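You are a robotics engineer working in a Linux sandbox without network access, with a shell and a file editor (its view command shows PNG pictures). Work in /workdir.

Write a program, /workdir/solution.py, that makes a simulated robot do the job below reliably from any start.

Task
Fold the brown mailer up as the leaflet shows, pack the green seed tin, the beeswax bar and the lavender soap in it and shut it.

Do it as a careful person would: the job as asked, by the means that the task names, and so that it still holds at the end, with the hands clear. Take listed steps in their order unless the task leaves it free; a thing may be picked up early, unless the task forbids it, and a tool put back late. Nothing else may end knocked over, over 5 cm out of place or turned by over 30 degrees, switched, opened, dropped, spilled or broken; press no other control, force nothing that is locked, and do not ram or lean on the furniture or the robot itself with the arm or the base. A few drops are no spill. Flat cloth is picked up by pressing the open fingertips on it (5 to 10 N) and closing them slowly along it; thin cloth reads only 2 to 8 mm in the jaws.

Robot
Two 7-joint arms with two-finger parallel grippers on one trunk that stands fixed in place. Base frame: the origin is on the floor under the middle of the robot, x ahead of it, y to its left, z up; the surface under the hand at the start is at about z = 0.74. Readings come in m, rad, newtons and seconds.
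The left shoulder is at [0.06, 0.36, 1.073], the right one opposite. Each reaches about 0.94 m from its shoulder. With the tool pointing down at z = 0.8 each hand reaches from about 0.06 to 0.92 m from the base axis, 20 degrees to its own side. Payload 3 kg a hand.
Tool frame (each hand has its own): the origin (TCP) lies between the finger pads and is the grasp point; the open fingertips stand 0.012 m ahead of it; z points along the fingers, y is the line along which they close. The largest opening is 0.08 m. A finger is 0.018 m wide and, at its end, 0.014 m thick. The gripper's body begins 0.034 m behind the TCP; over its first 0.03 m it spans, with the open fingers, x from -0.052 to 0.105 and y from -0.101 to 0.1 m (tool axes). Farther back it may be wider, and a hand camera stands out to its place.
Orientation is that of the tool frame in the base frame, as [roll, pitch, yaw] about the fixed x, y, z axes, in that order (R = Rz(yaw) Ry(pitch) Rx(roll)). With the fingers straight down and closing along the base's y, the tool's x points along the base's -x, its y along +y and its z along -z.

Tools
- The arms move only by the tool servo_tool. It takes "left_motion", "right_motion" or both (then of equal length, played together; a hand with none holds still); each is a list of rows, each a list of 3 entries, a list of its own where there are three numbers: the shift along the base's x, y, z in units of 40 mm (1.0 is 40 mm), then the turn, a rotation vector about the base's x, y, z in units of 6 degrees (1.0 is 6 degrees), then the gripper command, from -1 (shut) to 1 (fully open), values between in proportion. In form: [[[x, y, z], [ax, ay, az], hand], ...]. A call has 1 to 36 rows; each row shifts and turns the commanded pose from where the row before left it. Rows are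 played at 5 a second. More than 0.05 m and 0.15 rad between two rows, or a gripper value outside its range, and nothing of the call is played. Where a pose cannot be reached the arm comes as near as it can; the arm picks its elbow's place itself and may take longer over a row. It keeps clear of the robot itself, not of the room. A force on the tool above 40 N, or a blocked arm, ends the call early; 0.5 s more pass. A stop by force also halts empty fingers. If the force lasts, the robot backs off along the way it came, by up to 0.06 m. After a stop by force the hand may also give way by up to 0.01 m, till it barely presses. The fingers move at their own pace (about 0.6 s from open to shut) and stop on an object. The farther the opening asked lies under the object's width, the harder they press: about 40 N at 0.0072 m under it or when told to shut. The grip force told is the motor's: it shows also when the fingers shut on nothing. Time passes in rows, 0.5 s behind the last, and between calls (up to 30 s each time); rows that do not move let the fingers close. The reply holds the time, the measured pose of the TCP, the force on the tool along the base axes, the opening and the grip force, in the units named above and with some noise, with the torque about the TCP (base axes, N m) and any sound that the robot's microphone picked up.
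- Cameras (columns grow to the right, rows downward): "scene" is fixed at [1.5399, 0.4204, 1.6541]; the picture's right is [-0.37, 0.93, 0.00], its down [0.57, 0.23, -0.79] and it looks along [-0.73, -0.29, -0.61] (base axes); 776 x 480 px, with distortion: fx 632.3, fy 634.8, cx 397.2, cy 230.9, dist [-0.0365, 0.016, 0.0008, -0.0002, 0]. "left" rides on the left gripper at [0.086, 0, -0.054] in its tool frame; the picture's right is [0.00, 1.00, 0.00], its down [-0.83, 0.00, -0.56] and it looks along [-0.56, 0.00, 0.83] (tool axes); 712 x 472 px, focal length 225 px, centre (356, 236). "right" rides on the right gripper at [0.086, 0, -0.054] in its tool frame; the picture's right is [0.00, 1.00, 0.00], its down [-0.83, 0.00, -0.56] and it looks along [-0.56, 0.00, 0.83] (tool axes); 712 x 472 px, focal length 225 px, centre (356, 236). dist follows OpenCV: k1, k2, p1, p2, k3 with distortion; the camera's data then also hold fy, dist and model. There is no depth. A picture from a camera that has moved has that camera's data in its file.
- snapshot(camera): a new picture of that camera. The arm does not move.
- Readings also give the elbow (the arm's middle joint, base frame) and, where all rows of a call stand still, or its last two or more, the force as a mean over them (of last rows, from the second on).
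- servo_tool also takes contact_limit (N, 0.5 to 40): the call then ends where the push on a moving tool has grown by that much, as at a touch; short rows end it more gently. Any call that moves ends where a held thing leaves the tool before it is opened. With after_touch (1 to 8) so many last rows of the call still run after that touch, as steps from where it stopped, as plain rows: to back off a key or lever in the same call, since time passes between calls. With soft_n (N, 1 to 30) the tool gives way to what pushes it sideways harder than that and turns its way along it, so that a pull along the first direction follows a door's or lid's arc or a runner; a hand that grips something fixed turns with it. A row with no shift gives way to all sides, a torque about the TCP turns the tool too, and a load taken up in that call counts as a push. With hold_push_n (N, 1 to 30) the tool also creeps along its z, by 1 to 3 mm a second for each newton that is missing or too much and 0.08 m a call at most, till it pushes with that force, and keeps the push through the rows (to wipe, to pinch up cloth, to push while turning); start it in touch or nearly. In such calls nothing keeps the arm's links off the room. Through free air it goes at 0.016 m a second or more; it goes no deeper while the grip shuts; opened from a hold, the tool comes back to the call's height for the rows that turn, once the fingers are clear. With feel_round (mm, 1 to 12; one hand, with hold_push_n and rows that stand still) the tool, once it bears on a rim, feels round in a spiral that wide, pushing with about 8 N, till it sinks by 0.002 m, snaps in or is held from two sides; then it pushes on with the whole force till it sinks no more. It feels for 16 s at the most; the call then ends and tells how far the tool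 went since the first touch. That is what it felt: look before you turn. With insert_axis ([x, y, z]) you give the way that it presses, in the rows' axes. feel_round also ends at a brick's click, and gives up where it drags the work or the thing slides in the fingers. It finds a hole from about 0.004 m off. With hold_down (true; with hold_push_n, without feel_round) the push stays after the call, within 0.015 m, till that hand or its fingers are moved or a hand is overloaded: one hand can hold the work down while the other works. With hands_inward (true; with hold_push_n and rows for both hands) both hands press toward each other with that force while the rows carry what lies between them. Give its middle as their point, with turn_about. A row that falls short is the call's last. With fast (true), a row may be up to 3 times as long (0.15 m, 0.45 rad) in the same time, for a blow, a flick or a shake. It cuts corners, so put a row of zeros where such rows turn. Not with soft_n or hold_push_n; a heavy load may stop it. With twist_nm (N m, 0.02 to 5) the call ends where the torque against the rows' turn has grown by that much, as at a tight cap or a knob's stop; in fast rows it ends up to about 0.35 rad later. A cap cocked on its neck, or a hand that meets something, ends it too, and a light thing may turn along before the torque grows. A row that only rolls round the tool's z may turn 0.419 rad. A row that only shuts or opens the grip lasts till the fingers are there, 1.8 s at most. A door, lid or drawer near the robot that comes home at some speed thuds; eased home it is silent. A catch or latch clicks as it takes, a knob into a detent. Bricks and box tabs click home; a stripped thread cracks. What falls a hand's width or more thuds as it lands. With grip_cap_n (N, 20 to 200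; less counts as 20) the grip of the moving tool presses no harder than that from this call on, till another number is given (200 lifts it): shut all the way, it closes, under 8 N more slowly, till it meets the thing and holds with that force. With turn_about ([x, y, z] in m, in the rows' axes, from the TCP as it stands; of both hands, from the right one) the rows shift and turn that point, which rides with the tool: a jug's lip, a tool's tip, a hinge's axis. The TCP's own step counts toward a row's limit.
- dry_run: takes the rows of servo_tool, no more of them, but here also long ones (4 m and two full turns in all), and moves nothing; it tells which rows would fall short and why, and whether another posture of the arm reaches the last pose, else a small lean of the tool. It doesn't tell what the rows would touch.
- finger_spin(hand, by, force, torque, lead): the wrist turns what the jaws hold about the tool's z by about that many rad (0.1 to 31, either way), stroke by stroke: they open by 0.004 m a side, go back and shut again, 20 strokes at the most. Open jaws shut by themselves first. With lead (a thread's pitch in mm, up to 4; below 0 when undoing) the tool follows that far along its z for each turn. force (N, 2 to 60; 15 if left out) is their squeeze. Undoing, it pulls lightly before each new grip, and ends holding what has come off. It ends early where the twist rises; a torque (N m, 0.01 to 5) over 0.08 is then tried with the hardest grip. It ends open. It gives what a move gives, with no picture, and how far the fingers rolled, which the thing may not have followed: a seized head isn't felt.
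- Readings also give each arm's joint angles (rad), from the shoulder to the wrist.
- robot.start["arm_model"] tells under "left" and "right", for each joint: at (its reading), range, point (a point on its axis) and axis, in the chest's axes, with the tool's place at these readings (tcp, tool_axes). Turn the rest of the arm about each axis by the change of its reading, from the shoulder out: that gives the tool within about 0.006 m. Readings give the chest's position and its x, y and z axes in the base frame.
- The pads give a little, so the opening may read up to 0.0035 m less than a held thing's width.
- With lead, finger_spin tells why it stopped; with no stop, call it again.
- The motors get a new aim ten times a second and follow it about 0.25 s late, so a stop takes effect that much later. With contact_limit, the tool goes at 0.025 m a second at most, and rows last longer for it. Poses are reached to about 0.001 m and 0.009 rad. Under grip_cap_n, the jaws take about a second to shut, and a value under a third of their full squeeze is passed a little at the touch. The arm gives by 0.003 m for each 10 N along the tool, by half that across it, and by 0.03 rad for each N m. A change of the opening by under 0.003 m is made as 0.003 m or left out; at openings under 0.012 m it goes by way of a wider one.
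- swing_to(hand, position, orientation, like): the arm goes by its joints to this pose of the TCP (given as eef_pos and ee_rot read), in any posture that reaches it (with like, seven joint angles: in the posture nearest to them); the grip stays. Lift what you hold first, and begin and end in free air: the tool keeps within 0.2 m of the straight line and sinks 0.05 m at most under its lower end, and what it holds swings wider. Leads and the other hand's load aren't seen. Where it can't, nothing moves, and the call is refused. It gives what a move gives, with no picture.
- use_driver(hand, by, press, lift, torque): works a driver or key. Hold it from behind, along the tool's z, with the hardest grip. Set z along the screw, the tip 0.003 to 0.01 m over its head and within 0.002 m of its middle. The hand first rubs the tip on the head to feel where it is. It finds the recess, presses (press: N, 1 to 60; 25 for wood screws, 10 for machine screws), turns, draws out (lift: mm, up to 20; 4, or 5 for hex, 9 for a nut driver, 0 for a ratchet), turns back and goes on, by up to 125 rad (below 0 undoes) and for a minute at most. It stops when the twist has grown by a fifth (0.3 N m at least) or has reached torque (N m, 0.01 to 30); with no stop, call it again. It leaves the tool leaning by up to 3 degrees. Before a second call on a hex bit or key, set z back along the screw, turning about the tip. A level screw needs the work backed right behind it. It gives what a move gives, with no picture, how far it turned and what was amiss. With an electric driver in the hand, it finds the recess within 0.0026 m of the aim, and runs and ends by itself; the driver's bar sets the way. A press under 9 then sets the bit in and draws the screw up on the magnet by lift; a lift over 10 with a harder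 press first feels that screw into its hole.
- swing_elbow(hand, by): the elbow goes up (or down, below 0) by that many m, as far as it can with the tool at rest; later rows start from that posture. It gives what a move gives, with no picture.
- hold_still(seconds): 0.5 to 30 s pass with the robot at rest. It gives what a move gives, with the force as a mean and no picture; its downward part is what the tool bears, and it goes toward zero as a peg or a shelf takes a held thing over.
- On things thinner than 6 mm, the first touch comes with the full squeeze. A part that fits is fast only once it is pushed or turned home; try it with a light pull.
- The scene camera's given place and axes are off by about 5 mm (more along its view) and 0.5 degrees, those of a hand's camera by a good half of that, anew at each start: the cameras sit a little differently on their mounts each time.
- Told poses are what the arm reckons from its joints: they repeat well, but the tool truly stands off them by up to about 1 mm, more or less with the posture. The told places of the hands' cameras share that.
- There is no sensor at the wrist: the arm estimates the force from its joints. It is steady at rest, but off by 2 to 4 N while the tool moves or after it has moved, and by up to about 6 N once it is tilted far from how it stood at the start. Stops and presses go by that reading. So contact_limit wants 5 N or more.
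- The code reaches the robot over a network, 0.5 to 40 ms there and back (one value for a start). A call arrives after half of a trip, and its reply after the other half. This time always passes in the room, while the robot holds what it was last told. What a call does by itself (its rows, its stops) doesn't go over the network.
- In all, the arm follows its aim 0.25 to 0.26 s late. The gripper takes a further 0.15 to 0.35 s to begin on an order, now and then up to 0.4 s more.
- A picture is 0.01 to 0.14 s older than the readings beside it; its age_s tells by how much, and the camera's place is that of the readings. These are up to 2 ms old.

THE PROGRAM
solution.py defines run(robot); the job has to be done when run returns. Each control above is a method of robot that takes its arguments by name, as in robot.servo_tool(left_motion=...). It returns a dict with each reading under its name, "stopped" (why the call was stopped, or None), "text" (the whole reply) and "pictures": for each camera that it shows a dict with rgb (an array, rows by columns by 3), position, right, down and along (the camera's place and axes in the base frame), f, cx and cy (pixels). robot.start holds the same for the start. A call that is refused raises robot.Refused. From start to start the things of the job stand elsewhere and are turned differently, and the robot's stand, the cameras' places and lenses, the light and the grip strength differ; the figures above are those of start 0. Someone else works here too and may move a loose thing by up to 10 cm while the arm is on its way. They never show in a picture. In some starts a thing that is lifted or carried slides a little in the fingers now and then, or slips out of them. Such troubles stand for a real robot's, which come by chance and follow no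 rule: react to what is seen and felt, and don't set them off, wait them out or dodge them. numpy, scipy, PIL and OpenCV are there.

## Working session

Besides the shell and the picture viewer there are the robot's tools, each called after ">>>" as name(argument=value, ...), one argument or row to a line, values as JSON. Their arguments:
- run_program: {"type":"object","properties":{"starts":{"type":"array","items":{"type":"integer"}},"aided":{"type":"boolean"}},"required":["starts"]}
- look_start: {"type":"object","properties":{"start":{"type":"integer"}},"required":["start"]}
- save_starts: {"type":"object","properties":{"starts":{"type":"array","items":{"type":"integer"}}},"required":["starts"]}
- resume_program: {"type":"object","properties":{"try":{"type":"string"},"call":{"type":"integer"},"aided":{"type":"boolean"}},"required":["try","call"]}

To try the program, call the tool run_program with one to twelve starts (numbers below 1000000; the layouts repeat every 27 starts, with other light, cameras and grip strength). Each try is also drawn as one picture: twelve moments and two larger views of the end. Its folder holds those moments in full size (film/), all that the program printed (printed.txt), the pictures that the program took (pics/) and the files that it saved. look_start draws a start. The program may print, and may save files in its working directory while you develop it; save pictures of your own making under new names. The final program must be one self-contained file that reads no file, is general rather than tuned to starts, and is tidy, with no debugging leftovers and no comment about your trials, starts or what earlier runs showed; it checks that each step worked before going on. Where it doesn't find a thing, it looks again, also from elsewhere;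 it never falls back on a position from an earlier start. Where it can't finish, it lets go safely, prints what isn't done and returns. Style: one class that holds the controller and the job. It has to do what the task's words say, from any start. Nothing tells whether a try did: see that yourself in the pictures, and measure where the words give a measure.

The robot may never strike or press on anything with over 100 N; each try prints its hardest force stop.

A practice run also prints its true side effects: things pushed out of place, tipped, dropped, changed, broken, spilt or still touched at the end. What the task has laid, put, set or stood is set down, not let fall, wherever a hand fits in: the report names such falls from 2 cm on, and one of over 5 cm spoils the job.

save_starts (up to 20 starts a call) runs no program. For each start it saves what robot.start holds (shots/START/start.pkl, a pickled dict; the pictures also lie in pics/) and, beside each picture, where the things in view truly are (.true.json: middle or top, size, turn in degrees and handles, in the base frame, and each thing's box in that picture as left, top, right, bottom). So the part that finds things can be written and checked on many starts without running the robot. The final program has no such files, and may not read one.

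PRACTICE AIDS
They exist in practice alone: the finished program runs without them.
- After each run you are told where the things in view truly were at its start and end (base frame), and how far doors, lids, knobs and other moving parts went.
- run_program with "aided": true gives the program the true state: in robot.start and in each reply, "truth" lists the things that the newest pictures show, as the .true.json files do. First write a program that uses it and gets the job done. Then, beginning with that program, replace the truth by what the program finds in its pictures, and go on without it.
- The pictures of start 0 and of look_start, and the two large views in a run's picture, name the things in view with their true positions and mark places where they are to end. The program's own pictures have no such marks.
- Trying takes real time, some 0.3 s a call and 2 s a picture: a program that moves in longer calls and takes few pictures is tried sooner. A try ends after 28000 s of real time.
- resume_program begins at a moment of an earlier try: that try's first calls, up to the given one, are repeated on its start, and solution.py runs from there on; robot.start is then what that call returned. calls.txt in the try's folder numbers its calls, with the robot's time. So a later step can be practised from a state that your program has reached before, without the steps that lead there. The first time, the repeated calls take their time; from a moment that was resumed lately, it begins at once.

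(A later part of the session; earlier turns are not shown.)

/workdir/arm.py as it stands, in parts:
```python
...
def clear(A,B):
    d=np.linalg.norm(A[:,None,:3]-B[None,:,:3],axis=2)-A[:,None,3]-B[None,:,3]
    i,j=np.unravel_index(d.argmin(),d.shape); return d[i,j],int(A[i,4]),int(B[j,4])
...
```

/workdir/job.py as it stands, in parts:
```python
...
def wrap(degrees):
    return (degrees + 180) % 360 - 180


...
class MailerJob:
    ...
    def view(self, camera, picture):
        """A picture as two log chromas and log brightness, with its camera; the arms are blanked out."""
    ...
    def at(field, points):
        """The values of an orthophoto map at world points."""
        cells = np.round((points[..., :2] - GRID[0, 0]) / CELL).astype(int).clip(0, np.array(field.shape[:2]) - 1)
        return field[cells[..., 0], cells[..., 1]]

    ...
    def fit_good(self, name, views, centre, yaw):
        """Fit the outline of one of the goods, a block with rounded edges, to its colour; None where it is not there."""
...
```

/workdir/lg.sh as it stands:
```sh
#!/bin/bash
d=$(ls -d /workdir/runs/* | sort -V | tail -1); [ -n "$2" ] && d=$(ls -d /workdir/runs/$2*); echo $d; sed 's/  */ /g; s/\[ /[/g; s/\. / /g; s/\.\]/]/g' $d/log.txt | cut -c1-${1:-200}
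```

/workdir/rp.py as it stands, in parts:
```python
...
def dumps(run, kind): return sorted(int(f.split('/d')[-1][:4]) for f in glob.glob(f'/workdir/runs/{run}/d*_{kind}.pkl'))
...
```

```bash
cd /workdir && ./lg.sh 230 091_start66 | head -60; cat rp.py
```

```text
/workdir/runs/091_start66
== step 0 finding the things at call 0
 1 1s survey:1829<tried:1871 l [433.5 512.8 329.6] e[-0.3 0.1 -0.4] F[0.9 -0.8 -1.2] g80.0 | r [485.1 -19.9 330.2] e[0.4 0.3 0.2] F[1.2 -1.2 -0.5] g80.0 x=650 y=282 yaw=-72 tinX=644 tinY=582 barX=755 barY=548 soapX=618 soapY=-24 
 5 5s look_from:949<survey:1839<tried:1871 l [-239 -84.9 329.8] e[0.5 0.1 -0.2] F[0.5 0.6 -0.8] g80.0 | r [121.2 -202 330.4] e[-0.8 0.4 0.4] F[2.4 0.9 0.6] g80.0 
 9 8s look_from:949<survey:1839<tried:1871 l [-188.2 69.5 329.9] e[0.9 -0.4 -0.1] F[1 -0.3 0.2] g80.0 | r [172.7 -47.6 330.5] e[0.4 -0.1 0.5] F[2.1 0.2 0.8] g80.0 
 CALIB [2 5.2 8.3 -0.1 -0.2 0.5] [1 0.4 -0.4 0.1 -0.1 0.1] [-1.2 0.2 2.9 0.2 -0.3 0.2] err [-1.2 -0.1 0.2] scores [126.8 99.6 100.1 102.1 106 105.1 104 104.7 124.5]
 12 SEEK green seed tin [641.6 582.4 0 ] 119 ERR [-2.4 0.4 0 ] -0 t0
 12 SEEK lavender soap [616.8 -23.2 0 ] 4 ERR [-1.2 0.8 0 ] -0 t0
 12 SEEK beeswax bar [754 548.4 0 ] 91 ERR [-1 0.4 0 ] -0 t0
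 PLAN (array([644 , 125.9, 0 ]), np.int64(0)) from [648.8 281.9 -71.8] leaflet (array([968., 182., 0]), -88)
-- finding the things: x=650 y=282 yaw=-72 tinX=644 tinY=582 barX=755 barY=548 soapX=618 soapY=-24 est [648.8 281.9 -71.8 0 0 0 0 0 0 0 0 0 0 0 0 0 0 0 0 ]
== ok finding the things tries 1 real 29s
== step 1 making room at call 12
 13 19s travel:528<park:563<make_way:554 l [-230.5 -60.4 314.7] e F[0.9 -1.1 -0.3] g80.0 
 14 21s travel:528<pick:1053<clear_table:1101 r [279.8 -126.2 76.3] e F[2.6 -0 1 ] g80.0 
 15 22s travel:535<pick:1053<clear_table:1101 r [279.9 -125.2 76.2] e[-0 0.4 -0.2] F[2.9 0.6 0.4] g62.1 
 16 GOOD lavender soap [618.1 -24.5 0 ] 4 moved 1.9 ERR [0.1 -0.5 0 ] -0 t0
 17 23s pick:1056<clear_table:1101<tried:1871 r [281.3 -124.3 30.2] e[-0.3 0.4 -0.2] F[2.1 -0.1 -0.9] g62.1 soapX=587 soapY=-115 
 20 SEEK lavender soap [589.5 -110 0 ] 123 ERR [3.5 8 0 ] -72 t0
 20 GOOD lavender soap [589.5 -110 0 ] -57 moved 116.5 ERR [3.5 8 0 ] -72 t0
 21 26s rise:449<pick:1066<clear_table:1101 r [281.7 -124.6 100.6] e[0.2 0.1 0.2] F[1.3 -1.4 -0.1] g62.1 soapY=-118 
 22 GOOD lavender soap [587.8 -115.7 0 ] -44 moved 12.8 ERR [1.8 2.3 0 ] -59 t0
 23 28s travel:528<pick:1053<clear_table:1101 r [359.3 -182.5 76 ] e F[1.2 -0.2 1 ] g62.1 
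 24 GOOD lavender soap [585.3 -117.3 0 ] -44 moved 3.1 ERR [-0.7 0.7 0 ] -59 t0
 25 29s pick:1056<clear_table:1101<tried:1871 r [359.2 -184.6 30.8] e[-0.3 0.2 0.4] F[1.6 0.2 0.1] g62.1 
 26 GOOD lavender soap [585.2 -118.1 0 ] -45 moved 1.3 ERR [-0.8 -0.1 0 ] -60 t0
 27 31s pick:1057<clear_table:1101<tried:1871 r [359.2 -183.7 17.4] e[-1 1.6 11 ] F[1.2 -0.2 1.1] g62.1 STOP stopped in row 5 (right hand): the force on the tool changed by as much as was asked; the commanded pose now l
 28 32s rise:449<pick:1066<clear_table:1101 r [359 -184.6 87.4] e[-0.2 -0.9 0 ] F[2.5 1.2 -0.1] g62.1 
 29 GOOD lavender soap [585.2 -117.4 0 ] -47 moved 1.9 ERR [-0.8 0.6 0 ] -62 t0
 30 33s travel:528<pick:1053<clear_table:1101 r [359.7 -184.7 75.9] e F[1.8 -0.2 1 ] g62.1 
 31 GOOD lavender soap [585.7 -117.3 0 ] -48 moved 1.2 ERR [-0.3 0.7 0 ] -63 t0
 32 35s pick:1056<clear_table:1101<tried:1871 r [359.8 -184.8 30.9] e[0.2 -0.3 0.5] F[2.5 -0.8 -1 ] g62.1 
 33 GOOD lavender soap [585.7 -117.9 0 ] -48 moved 0.8 ERR [-0.3 0.1 0 ] -63 t0
 34 36s pick:1057<clear_table:1101<tried:1871 r [359.5 -184.8 17.2] e[-0.8 -0.1 10.8] F[1.9 -0.3 1 ] g62.1 STOP stopped in row 5 (right hand): the force on the tool changed by as much as was asked; the commanded pose now l
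 35 38s rise:449<pick:1066<clear_table:1101 r [360.1 -184.5 87.4] e[0.7 0.2 0.2] F[2 -0.2 2 ] g62.1 
 36 GOOD lavender soap [585.4 -117.5 0 ] -48 moved 0.6 ERR [-0.6 0.5 0 ] -63 t0
 37 39s travel:528<pick:1053<clear_table:1101 r [359.9 -184.4 76.5] e F[1.9 1.3 1.1] g62.1 
 38 GOOD lavender soap [585.5 -117.7 0 ] -48 moved 0.3 ERR [-0.5 0.3 0 ] -63 t0
 39 40s pick:1056<clear_table:1101<tried:1871 r [359.9 -185.4 30.7] e[-0.1 -0.6 0.3] F[2.5 -0.2 2.1] g62.1 
 40 GOOD lavender soap [585.6 -117.8 0 ] -49 moved 0.4 ERR [-0.4 0.2 0 ] -64 t0
 41 42s pick:1057<clear_table:1101<tried:1871 r [360 -184.6 17.1] e[-0 0.1 10.7] F[0.5 -0.7 0.2] g62.1 STOP stopped in row 4 (right hand): the force on the tool changed by as much as was asked; the commanded pose now l
 42 43s rise:449<pick:1066<clear_table:1101 r [359.6 -185.8 86.8] e[-0.5 -1.1 -0.3] F[2.9 -1.6 -0.5] g62.1 
 43 GOOD lavender soap [585.7 -117.2 0 ] -48 moved 0.8 ERR [-0.3 0.8 0 ] -63 t0
 44 45s travel:528<pick:1053<clear_table:1101 r [359.5 -184.8 76 ] e F[1.6 0 0.5] g62.1 
 45 GOOD lavender soap [586.1 -117.3 0 ] -49 moved 0.7 ERR [0.1 0.7 0 ] -64 t0
 46 46s pick:1056<clear_table:1101<tried:1871 r [359.8 -183.7 31 ] e[0.1 0.5 0.6] F[0.7 0.8 0.6] g62.1 
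 47 GOOD lavender soap [585.9 -117.6 0 ] -49 moved 0.5 ERR [-0.1 0.4 0 ] -64 t0
 48 48s pick:1057<clear_table:1101<tried:1871 r [360 -183.2 17.4] e[-0.1 1.2 11 ] F[1.9 -0.2 2.1] g62.1 STOP stopped in row 4 (right hand): the force on the tool changed by as much as was asked; the commanded pose now l
 49 49s rise:449<pick:1066<clear_table:1101 r [360.4 -184.2 87.3] e[0.4 -1 -0.1] F[3 -0 0] g62.1 
 50 GOOD lavender soap [585.9 -117.3 0 ] -49 moved 0.6 ERR [-0.1 0.7 0 ] -64 t0
TROUBLE RuntimeError('could not take hold of the lavender soap') pick:1068<clear_table:1101
-- making room: x=650 y=282 yaw=-72 tinX=644 tinY=582 barX=755 barY=548 soapX=586 soapY=-118 est [648.8 281.9 -71.8 0 0 0 0 0 0 0 0 0 0 0 0 0 0 0 0 ]
 51 50s recover:1851<recover:2007<tried:1871 l [-230.3 -60.1 314.9] e[-0.1 0 0.1] F[1.6 0 0.1] g80.0 | r [360.1 -184.8 87.3] e[-0.2 -0.7 0 ] F[3.7 -0.4 0.1] g62.1 
 52 51s wait:455<recover:1852<recover:2007 l [-230.3 -60.1 314.8] e[-0.1 0 0 ] F[1.6 0 0.1] g80.0 | r [360.1 -184.8 87.4] e[-0.3 -0.6 0.1] F[3.5 -0.2 0 ] g62.1 
 53 52s grip:452<grip:2002<let_go:478 r [360.1 -184.7 87.4] e[-0.3 -0.5 0.1] F[3.4 -0.2 0.1] g78.1 
 54 54s let_go:479<recover:1859<recover:2007 r [360 -185.6 166.9] e[-0.3 -1.1 -0.4] F[1.1 0.3 -0.6] g78.1 
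 55 58s grip:452<grip:2002<let_go:480 r [360.4 -185.7 167 ] e[0.1 -1.2 -0.3] F[0.8 1 -0.3] g0.0 
 56 60s rise:449<recover:1863<recover:2007 r [360.6 -185.5 296.9] e[0.2 -1 -0.4] F[1 0.6 -0.4] g0.0 
 57 62s travel:528<park:563<review:936 r [149.3 -184.6 314.5] e F[2.5 -0.4 -0.1] g0.0 
 60 LOOK review:938<recover:1864<recover:2007 1s [276, -23] moved [-0.5 0.1 -0.1] ERR [-1.7 0.1 0.1] 
"""replay helpers: at('071_start4', n) -> job with the state of dump n, views"""
import pickle, glob, sys, types, time, os
os.environ.setdefault('OMP_NUM_THREADS','1'); os.environ.setdefault('OPENBLAS_NUM_THREADS','1')
from job import *
import job
np.set_printoptions(precision=1, suppress=True, linewidth=200)
SH = dict(zip(CREASES, "fw bw lid tk rfe rbe ro rt ri rw lfe lbe lo lt li lw".split()))
def fmt(e, lim=3.5): return f"{e[0]:5.1f} {e[1]:5.1f} {e[2]:5.1f} " + " ".join(f"{SH[k]}={v:.0f}" for k, v in zip(CREASES, e[3:]) if abs(v) > lim)
def dumps(run, kind): return sorted(int(f.split('/d')[-1][:4]) for f in glob.glob(f'/workdir/runs/{run}/d*_{kind}.pkl'))
_steps = {}
def at(run, n, kind='*', cls=MailerJob, robot=None):
    d = f'/workdir/runs/{run}'
    if run not in _steps: _steps[run] = ([pickle.load(open(f, 'rb')) for f in sorted(glob.glob(d + '/step*.pkl'))], pickle.load(open(f'/workdir/shots/{int(run.split("start")[1]) % 27}/start.pkl', 'rb')))
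    steps, st = _steps[run]
    j = cls(robot(st) if robot else types.SimpleNamespace(start=st, Refused=KeyError))
    import copy
    vars(j).update(copy.deepcopy(([s for s in steps if s[2] <= n] or steps)[-1][0]))
    u = j.dump = pickle.load(open(sorted(glob.glob(f'{d}/d{n:04}_{kind}.pkl'))[0], 'rb')); j.reply = u['reply']
    for k in ('state', 'goods', 'locked', 'certainty', 'held', 'mounts', 'wood'): setattr(j, k, u[k])
    j.aim = {h: j.pose(h) for h in HANDS}; j.gap = {h: j.opening(h) for h in HANDS}
    for c, p in u['pics']: p['rgb'] = cv2.imdecode(p['jpg'], 1)[..., ::-1]
    j.pics = u['pics'][-3:]; j.views = [j.view(c, p) for c, p in j.pics]
    return j
def crop(j, v, rgb, states, size=400, pts=None):
    keep = j.state.copy(); P = []
    for st, col in states:
        j.state = st.copy(); p, _, b = j.rims(); P.append((j.project(v, p[j.in_sight(v, b)]), col))
    j.state = keep
    al = np.vstack([p for p, _ in P] + ([pts] if pts is not None else [])).clip(0, np.array(rgb.shape[1::-1]) - 1); lo, hi = al.min(0) - 20, al.max(0) + 20; c, h = (lo + hi) / 2, (hi - lo).max() / 2; k = size / 2 / h
    im = cv2.warpAffine(np.ascontiguousarray(rgb[..., ::-1]), np.array([[k, 0, size / 2 - k * c[0]], [0, k, size / 2 - k * c[1]]]), (size, size), flags=cv2.INTER_CUBIC)
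    for p, col in P:
        for q in (p - c) * k + size / 2: cv2.circle(im, tuple(np.int32(q.clip(-999, 999))), 1, col, -1)
    return im
```

```bash
cd /workdir && cat src/c_see.py
```

```text
    # ------------------------------------------------------------------ pictures

    def view(self, camera, picture):
        """A picture as two log chromas and log brightness, with its camera; the arms are blanked out."""
        light = np.log(cv2.GaussianBlur(picture["rgb"].astype(np.float32), (0, 0), 0.6) + 6)
        red, green, blue = cv2.split(light)
        view = {
            "camera": camera,
            "tone": cv2.merge([red - green, green - blue, green]),
            "place": np.array(picture["position"]) * 1000 - TABLE * UP,
            "axes": np.array([picture["right"], picture["down"], picture["along"]], float),
            "focal": np.array([picture["f"], picture.get("fy", picture["f"])]),
            "centre": np.array([picture["cx"], picture["cy"]]) - 0.5,
            "dist": picture.get("dist", (0, 0, 0, 0, 0)),
        }
        place, axes = self.eye(view)
        arms = np.zeros(green.shape, np.uint8)
        ring = np.c_[cos(np.arange(0, 360, 30)), sin(np.arange(0, 360, 30))]
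        for *middle, radius in np.vstack([self.spheres(hand, self.joints(hand), self.opening(hand)) for hand in HANDS]):
            ray, radius = middle - place, radius + 4
            depth = np.linalg.norm(ray)
            if ray @ axes[2] > radius:
                across = np.linalg.svd(ray[None])[2][1:] * radius / np.sqrt(1 - (radius / depth) ** 2)
                cv2.fillConvexPoly(arms, np.int32(self.project(view, middle + ring @ across)), 1)
        view["tone"][arms > 0] = np.nan
        return view

    def snap(self, *cameras):
        return [self.view(camera, self.heed(self.robot.snapshot(camera=camera))["pictures"][camera]) for camera in cameras]

    def eye(self, view):
        """Where the camera of a view truly stands and how it is turned, by its calibrated mount."""
        mount = self.mounts[view["camera"]]
        return view["place"] + mount[:3] @ view["axes"], turn(*mount[3:]) @ view["axes"]

    def project(self, view, points):
        place, axes = self.eye(view)
        local = (points - place) @ axes.T
        x, y = np.moveaxis(local[..., :2] / np.maximum(local[..., 2:], 1e-3), -1, 0).clip(-3, 3)
        k1, k2, p1, p2, k3 = view["dist"]
        r = x * x + y * y
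        radial = 1 + r * (k1 + r * (k2 + r * k3))
        bent = [x * radial + 2 * p1 * x * y + p2 * (r + 2 * x * x), y * radial + 2 * p2 * x * y + p1 * (r + 2 * y * y)]
        return np.stack(bent, -1) * view["focal"] + view["centre"]

    def scale(self, view, points):
        """Pixels per mm at world points."""
        place, axes = self.eye(view)
        return view["focal"][0] / np.maximum((points - place) @ axes[2], 20)[..., None]

    @staticmethod
    def sample(view, pixels):
        """The tones at a two-dimensional array of pixels; NaN outside the picture."""
        return cv2.remap(view["tone"], pixels.astype(np.float32), None, cv2.INTER_LINEAR, borderValue=(np.nan,) * 3)

    def plan_view(self, view, height=0.0):
        """The view laid flat on the level plane at this height."""
        return self.sample(view, self.project(view, PLANE + height * UP))

    @staticmethod
    def stencil(shapes, centre, yaw, shape=GRID.shape[:2], origin=GRID[0, 0]):
        """The cells that these outlines cover when they lie at centre, turned by yaw."""
        mask = np.zeros(shape, np.uint8)
        for outline in shapes:
            cells = (np.array(outline, float) @ turn(z=yaw)[:2, :2].T + centre[:2] - origin) / CELL
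            cv2.fillPoly(mask, [np.round(cells[:, ::-1] * 16).astype(np.int32)], 1, shift=4)
        return mask > 0

    @staticmethod
    def distance_to(mask):
        return cv2.distanceTransform((~mask).astype(np.uint8), cv2.DIST_L2, 5).clip(0, 1000) * CELL

    @staticmethod
    def solid(mask):
        """A mask without its specks and threads."""
        return cv2.morphologyEx(np.uint8(mask), cv2.MORPH_OPEN, np.ones((7, 7), np.uint8))

    @staticmethod
    def at(field, points):
        """The values of an orthophoto map at world points."""
        cells = np.round((points[..., :2] - GRID[0, 0]) / CELL).astype(int).clip(0, np.array(field.shape[:2]) - 1)
        return field[cells[..., 0], cells[..., 1]]

    @staticmethod
    def oblong(length, width, y=0.0):
        return [(sx * length / 2, y + sy * width / 2) for sx, sy in ((1, 1), (-1, 1), (-1, -1), (1, -1))]

    def match(self, layers, yaws, allowed):
        """The best place and turn of a pattern. Each layer is a map with the outlines it should fill and avoid."""
        reach = max(np.abs(outline).max() for _, inside, _ in layers for outline in inside) * 1.42
        half = int(reach / CELL)
        frame = dict(shape=(2 * half + 1,) * 2, origin=-half * CELL)
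        best = (-np.inf, None, None)
        for yaw in yaws:
            score = 0
            for field, inside, without in layers:
                kernel = self.stencil(inside, np.zeros(2), yaw, **frame) & ~self.stencil(without, np.zeros(2), yaw, **frame)
                score += cv2.filter2D(np.float32(field), -1, np.float32(kernel / kernel.sum()), borderType=cv2.BORDER_CONSTANT)
            cell = np.unravel_index(np.where(allowed, score, -9).argmax(), score.shape)
            if score[cell] / len(layers) > best[0]:
                best = (score[cell] / len(layers), np.append(GRID[cell], 0.0), yaw)
        return best

    # ------------------------------------------------------------------ the table and what stands on it

    def find_blank(self, views):
        """Search the whole table for the flat blank, which is lighter and yellower than the wood."""
        middle = np.linalg.norm(GRID - (600, 80), axis=2) < 350
        card, told = np.zeros((2, *GRID.shape[:2]))
        for view in views:
            tone = self.plan_view(view)
            brown = np.linalg.norm(tone[..., :2] - (0.2, 0.27), axis=2) < 0.17
            if (brown & middle).sum() > 1000:
                tan = (tone[..., 1] - tone[..., 0]) / 0.2 + tone[..., 2] / 0.8
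                card += np.where(brown, (2 * (tan - np.percentile(tan[brown & middle], 30)) - 0.5).clip(0, 1), 0)
                told += np.where(brown, 1, 0.2 * np.isfinite(tan))
        card /= np.maximum(told, 0.2)
        outlines = [panel[3] for panel in PANELS.values()]
        grown = [np.add(outline, shift) for outline in outlines for shift in self.oblong(36, 36)]
        score, centre, yaw = self.match([(card, outlines, []), (1 - card, grown, outlines)], range(-180, 180, 3),
                                        np.linalg.norm(GRID, axis=2) < 1000)
        if score < 0.62:
            return False
        self.state[:3] = *centre[:2], yaw
        return True

    def map_table(self, views):
        """Find the table top, the leaflet and whatever else stands on it."""
        blank = self.distance_to(self.footprint())
        around = (blank > 10) & (blank < 70)
        tones = [self.plan_view(view) for view in views]
        for camera in self.wood:
            seen = np.vstack([tone[around] for view, tone in zip(views, tones) if view["camera"] == camera])
            self.wood[camera] = np.nanmedian(seen, 0) if np.isfinite(seen).any() else self.wood[camera]
        tones = np.array([cv2.GaussianBlur(tone, (3, 3), 0) - self.wood[view["camera"]] for view, tone in zip(views, tones)])
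        wood = (np.abs(tones[..., :2]).max(-1) < 0.09) & (np.abs(tones[..., 2] + 0.15) < 0.65)
        self.bare = self.share(wood, tones)
        clear, top = (self.solid((wood.sum(0) >= 2) & (self.bare > least) | (blank < 8)) for least in (0.4, 0.7))
        parts = cv2.connectedComponents(top)[1]
        top = (parts == self.at(parts, self.centre)) & (blank > 10)
        broad = np.outer(*[counts > 0.2 * counts.max() for counts in (top.sum(1), top.sum(0))])
        cells = np.argwhere(top & broad)[:, ::-1].astype(np.int32)
        table = cv2.fillConvexPoly(np.zeros(top.shape, np.uint8), cv2.convexHull(cells), 1) > 0
        self.support = self.distance_to(~table)
        self.find_leaflet(views, (blank < 350) & table)
        return table & (clear == 0)

    def map_clutter(self, covered):
        """Whatever covers the table is clutter, unless it is one of the goods or the leaflet hides it."""
        width = LEAFLET[0] / 2
        for name, (centre, yaw) in self.goods.items():
            covered &= ~self.stencil([self.oblong(*np.add(GOODS[name][0][:2], 44))], centre, yaw)
        if self.leaflet:
            hidden = [(-width - 20, -25), (width + 20, -25), (width + 500, 400), (-width - 500, 400)]
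            covered &= ~self.stencil([hidden], *self.leaflet)
        self.clutter = self.distance_to(self.solid(covered & (self.support > 12)) > 0)

    def find_leaflet(self, views, allowed):
        """Match the leaflet's white border along its foot, sides and top; it leans away from its foot."""
        def white(height):
            tones = np.array([self.plan_view(view, height) - self.wood[view["camera"]] for view in views])
            return self.share(self.pale(tones), tones)

        width, depth, height = LEAFLET
        foot, waist, head = white(6), white(height / 3), white(height - 10)
        inner, outer = ([self.oblong(width + more, 10, depth / 3)] for more in (-20, 40))
        sheet = [self.oblong(width, 10, depth / 3)]
        layers = [(foot, [self.oblong(width, 8, 5)], []), (1 - foot, [self.oblong(width, 12, -10)], []),
                  (self.bare, [self.oblong(width, 12, -12)], []), (head, [self.oblong(width, 8, depth - 8)], []),
                  (waist, sheet, inner), (1 - waist, outer, [self.oblong(width + 8, 14, depth / 3)])]
        score, centre, yaw = self.match(layers, range(-180, 180, 2), allowed)
        self.leaflet = (centre, yaw) if score > 0.55 else None

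    @staticmethod
    def share(test, tones):
        """Of the views that show each cell, the share in which it passes a test."""
        return test.sum(0) / np.maximum(np.isfinite(tones[..., 0]).sum(0), 1)

    @staticmethod
    def pale(tones):
        return (tones[..., 0] + tones[..., 1] < -0.22) & (tones[..., 2] > 0.15)

    @staticmethod
    def coloured(tones, name):
        """Where tones, taken against the table's, have the colour of one of the goods."""
        _, chroma, least, _ = GOODS[name]
        strength = tones[..., chroma] / least
        return (strength > 1) & (np.abs(tones[..., 1 - chroma]) < 0.15 + 0.12 * strength) & (tones[..., 2] > -1.2)

    def find_good(self, name, views, allowed):
        """Search these views for one of the goods: its colour, in its shape, amid table or card."""
        length, width, height = GOODS[name][0]
        tones = np.array([self.plan_view(view, height) - self.wood[view["camera"]] for view in views])
        whole = self.oblong(length, width)
        band = [self.oblong(26, width + 4)] if name == "beeswax bar" else []
        layers = [(self.share(self.coloured(tones, name), tones), [whole], band)] * 2
        layers += [(self.share(np.abs(tones[..., :2]).max(-1) < 0.13, tones),
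                    [self.oblong(length + 44, width + 44)], [self.oblong(length + 20, width + 20)])]
        if band:
            layers += [(self.share(self.pale(tones), tones), [self.oblong(18, width - 8)], [])]
        score, centre, yaw = self.match(layers, range(0, 180, 6), allowed)
        return (centre, yaw) if score > 0.55 else None

    def fit_good(self, name, views, centre, yaw):
        """Fit the outline of one of the goods, a block with rounded edges, to its colour; None where it is not there."""
        (length, width, height), *_, foot = GOODS[name]
        corners = np.array([(*corner, z) for corner in self.oblong(length - 2 * ROUNDING, width - 2 * ROUNDING)
                            for z in (foot + ROUNDING, height - ROUNDING)])
        ways = np.array([cos(np.arange(0, 360, 15)), sin(np.arange(0, 360, 15))])
        seen = []
        for view in views:
            body, near = (self.project(view, (corners * grown) @ turn(z=yaw).T + centre) for grown in (1, (1.6, 1.9, 1)))
            shape = view["tone"].shape[:2]
            if near.min() < -20 or (near.max(0) > np.add(shape[::-1], 20)).any():
                continue
            body, near = (cv2.fillConvexPoly(np.zeros(shape, np.uint8), cv2.convexHull(np.int32(hull)), 1) for hull in (body, near))
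            tinted = near & self.coloured(view["tone"] - self.wood[view["camera"]], name)
            blobs = cv2.connectedComponents(cv2.medianBlur(tinted, 3))[1]
            mask = (blobs > 0) & (np.bincount(blobs.ravel(), body.ravel()) > 0.02 * body.sum())[blobs]
            if mask.sum() > 0.09 * near.sum():
                seen.append((view, (np.argwhere(mask)[:, ::-1] @ ways).max(0)))
        if not seen:
            return None

        def misses(place):
            body = corners @ turn(z=place[2]).T + (*place[:2], centre[2])
            return np.concatenate([(self.project(view, body) @ ways + ROUNDING * self.scale(view, body)).max(0) - extent
                                   for view, extent in seen])

        fit = least_squares(misses, (*centre[:2], yaw), loss="soft_l1")
        return np.array([*fit.x[:2], centre[2]]), fit.x[2]
```

```bash
cd /workdir && cat > t9.py <<'EOF'
from rp import *
import job as J, scipy.optimize as so
rec=[]
def multi(f,x0,**k):
    fits=[so.least_squares(f,(x0[0],x0[1],x0[2]+by),**k) for by in (0,45,90,135)]
    rec.append(fits); return fits[0]
J.least_squares=multi
runs=[r for r in sorted(os.listdir('runs')) if r[:3] in sys.argv[1:] and dumps(r,'good')]
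for run in runs:
    for n in dumps(run,'good'):
        try: j=at(run,n,'good')
        except Exception as e: continue
        u=j.dump; name=u['name']
        if name not in u['T'] or not u['pics']: continue
        views=[j.view(c,p) for c,p in u['pics'][:1]]
        rec.clear(); r=j.fit_good(name,views,*u['was'][name])
        if not rec: continue
        t=u['T'][name]; e=[wrap(2*(f.x[2]-t['yaw']))/2 for f in rec[0]]; c=[f.cost for f in rec[0]]
        alt=[(ci,ei) for ci,ei in zip(c,e) if abs(wrap(2*(ei-e[0])))>20]
        b=min(alt) if alt else (np.inf,0)
        print(run,n,name.split()[-1],u['where'].split(':')[0],f"err {e[0]:.0f} cost {c[0]:.1f} alt {b[1]:.0f} ratio {b[0]/c[0]:.2f}")
EOF
(python3 t9.py 075 077 091 > /tmp/g1.txt 2>&1 & python3 t9.py 074 076 085 086 087 > /tmp/g2.txt 2>&1; wait); cat /tmp/g1.txt /tmp/g2.txt > /tmp/g.txt; wc -l /tmp/g.txt; echo lowest ratios; grep -v 091_start66 /tmp/g.txt | sort -g -k12,12 | head -25; echo; grep 091_start66 /tmp/g.txt | head -12; echo big errs; grep -v 091_start66 /tmp/g.txt | awk '($6>6||$6<-6)' | head -20; echo high cost;  grep -v 091_start66 /tmp/g.txt | sort -g -k8,8 | tail -12
```

```text
1440 /tmp/g.txt
lowest ratios
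076_start50 552 soap look_at_good err -1 cost 101.4 alt 14 ratio 1.06
074_start0 58 bar look_at_good err -1 cost 425.4 alt 17 ratio 1.09
077_start54 33 bar look_at_good err 1 cost 409.7 alt -18 ratio 1.09
085_start0 33 bar look_at_good err 0 cost 436.3 alt 19 ratio 1.10
091_start0 33 bar look_at_good err 1 cost 434.6 alt 19 ratio 1.10
076_start50 593 tin look_at_good err -10 cost 93.5 alt -34 ratio 1.15
075_start46 65 bar look_at_good err 1 cost 122.4 alt 17 ratio 1.18
077_start68 76 bar look_at_good err 4 cost 74.2 alt 21 ratio 1.31
074_start3 519 bar look_at_good err -0 cost 383.8 alt -67 ratio 1.53
076_start52 578 bar look_at_good err 0 cost 379.7 alt -89 ratio 1.67
077_start54 549 tin look_at_good err -5 cost 57.8 alt -80 ratio 2.40
075_start10 34 tin look_at_good err -0 cost 83.8 alt 88 ratio 2.46
091_start52 80 tin look_at_good err 0 cost 65.2 alt 82 ratio 2.75
075_start10 32 tin look_at_good err 0 cost 60.9 alt 81 ratio 2.87
075_start46 597 tin look_at_good err -3 cost 40.9 alt 87 ratio 2.97
076_start51 466 soap look_at_good err 0 cost 37.1 alt -77 ratio 2.98
076_start52 87 tin look_at_good err -0 cost 60.4 alt 80 ratio 2.99
077_start54 596 soap look_at_good err -1 cost 41.0 alt -84 ratio 3.02
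074_start25 589 soap look_at_good err -0 cost 36.3 alt -77 ratio 3.08
074_start15 606 soap look_at_good err 0 cost 35.1 alt -76 ratio 3.09
076_start41 682 soap look_at_good err 0 cost 35.4 alt -77 ratio 3.09
075_start45 535 soap look_at_good err -1 cost 35.1 alt -76 ratio 3.17
076_start53 587 tin look_at_good err -4 cost 43.0 alt 88 ratio 3.19
075_start44 468 soap look_at_good err 0 cost 33.5 alt -73 ratio 3.31
077_start59 572 tin look_at_good err -5 cost 40.4 alt -79 ratio 3.32

091_start66 16 soap look_at_good err -0 cost 3.5 alt -83 ratio 47.36
091_start66 22 soap look_at_good err -59 cost 113.6 alt -0 ratio 0.20
091_start66 24 soap look_at_good err -57 cost 152.0 alt -1 ratio 0.20
091_start66 26 soap look_at_good err -60 cost 202.0 alt 0 ratio 0.15
091_start66 29 soap look_at_good err -62 cost 145.0 alt -1 ratio 0.14
091_start66 31 soap look_at_good err -63 cost 151.8 alt -0 ratio 0.16
091_start66 33 soap look_at_good err -63 cost 193.9 alt -0 ratio 0.16
091_start66 36 soap look_at_good err -63 cost 137.5 alt -0 ratio 0.13
091_start66 38 soap look_at_good err -64 cost 146.8 alt -0 ratio 0.13
091_start66 40 soap look_at_good err -64 cost 195.4 alt -0 ratio 0.18
091_start66 43 soap look_at_good err -64 cost 139.8 alt -0 ratio 0.11
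091_start66 45 soap look_at_good err -64 cost 150.6 alt -0 ratio 0.13
big errs
076_start50 593 tin look_at_good err -10 cost 93.5 alt -34 ratio 1.15
high cost
077_start54 35 bar look_at_good err 0 cost 426.1 alt 0 ratio inf
086_start0 33 bar look_at_good err 0 cost 430.8 alt 0 ratio inf
076_start50 80 bar look_at_good err 0 cost 432.2 alt 0 ratio inf
085_start0 35 bar look_at_good err 0 cost 433.3 alt 0 ratio inf
086_start0 35 bar look_at_good err 0 cost 433.9 alt 0 ratio inf
091_start0 33 bar look_at_good err 1 cost 434.6 alt 19 ratio 1.10
075_start44 48 bar look_at_good err 0 cost 436.2 alt 0 ratio inf
085_start0 33 bar look_at_good err 0 cost 436.3 alt 19 ratio 1.10
087_start0 33 bar look_at_good err 1 cost 436.7 alt 0 ratio inf
091_start0 35 bar look_at_good err -0 cost 437.9 alt 0 ratio inf
087_start0 35 bar look_at_good err -0 cost 439.7 alt 0 ratio inf
075_start44 46 bar look_at_good err -1 cost 440.6 alt 0 ratio inf
```

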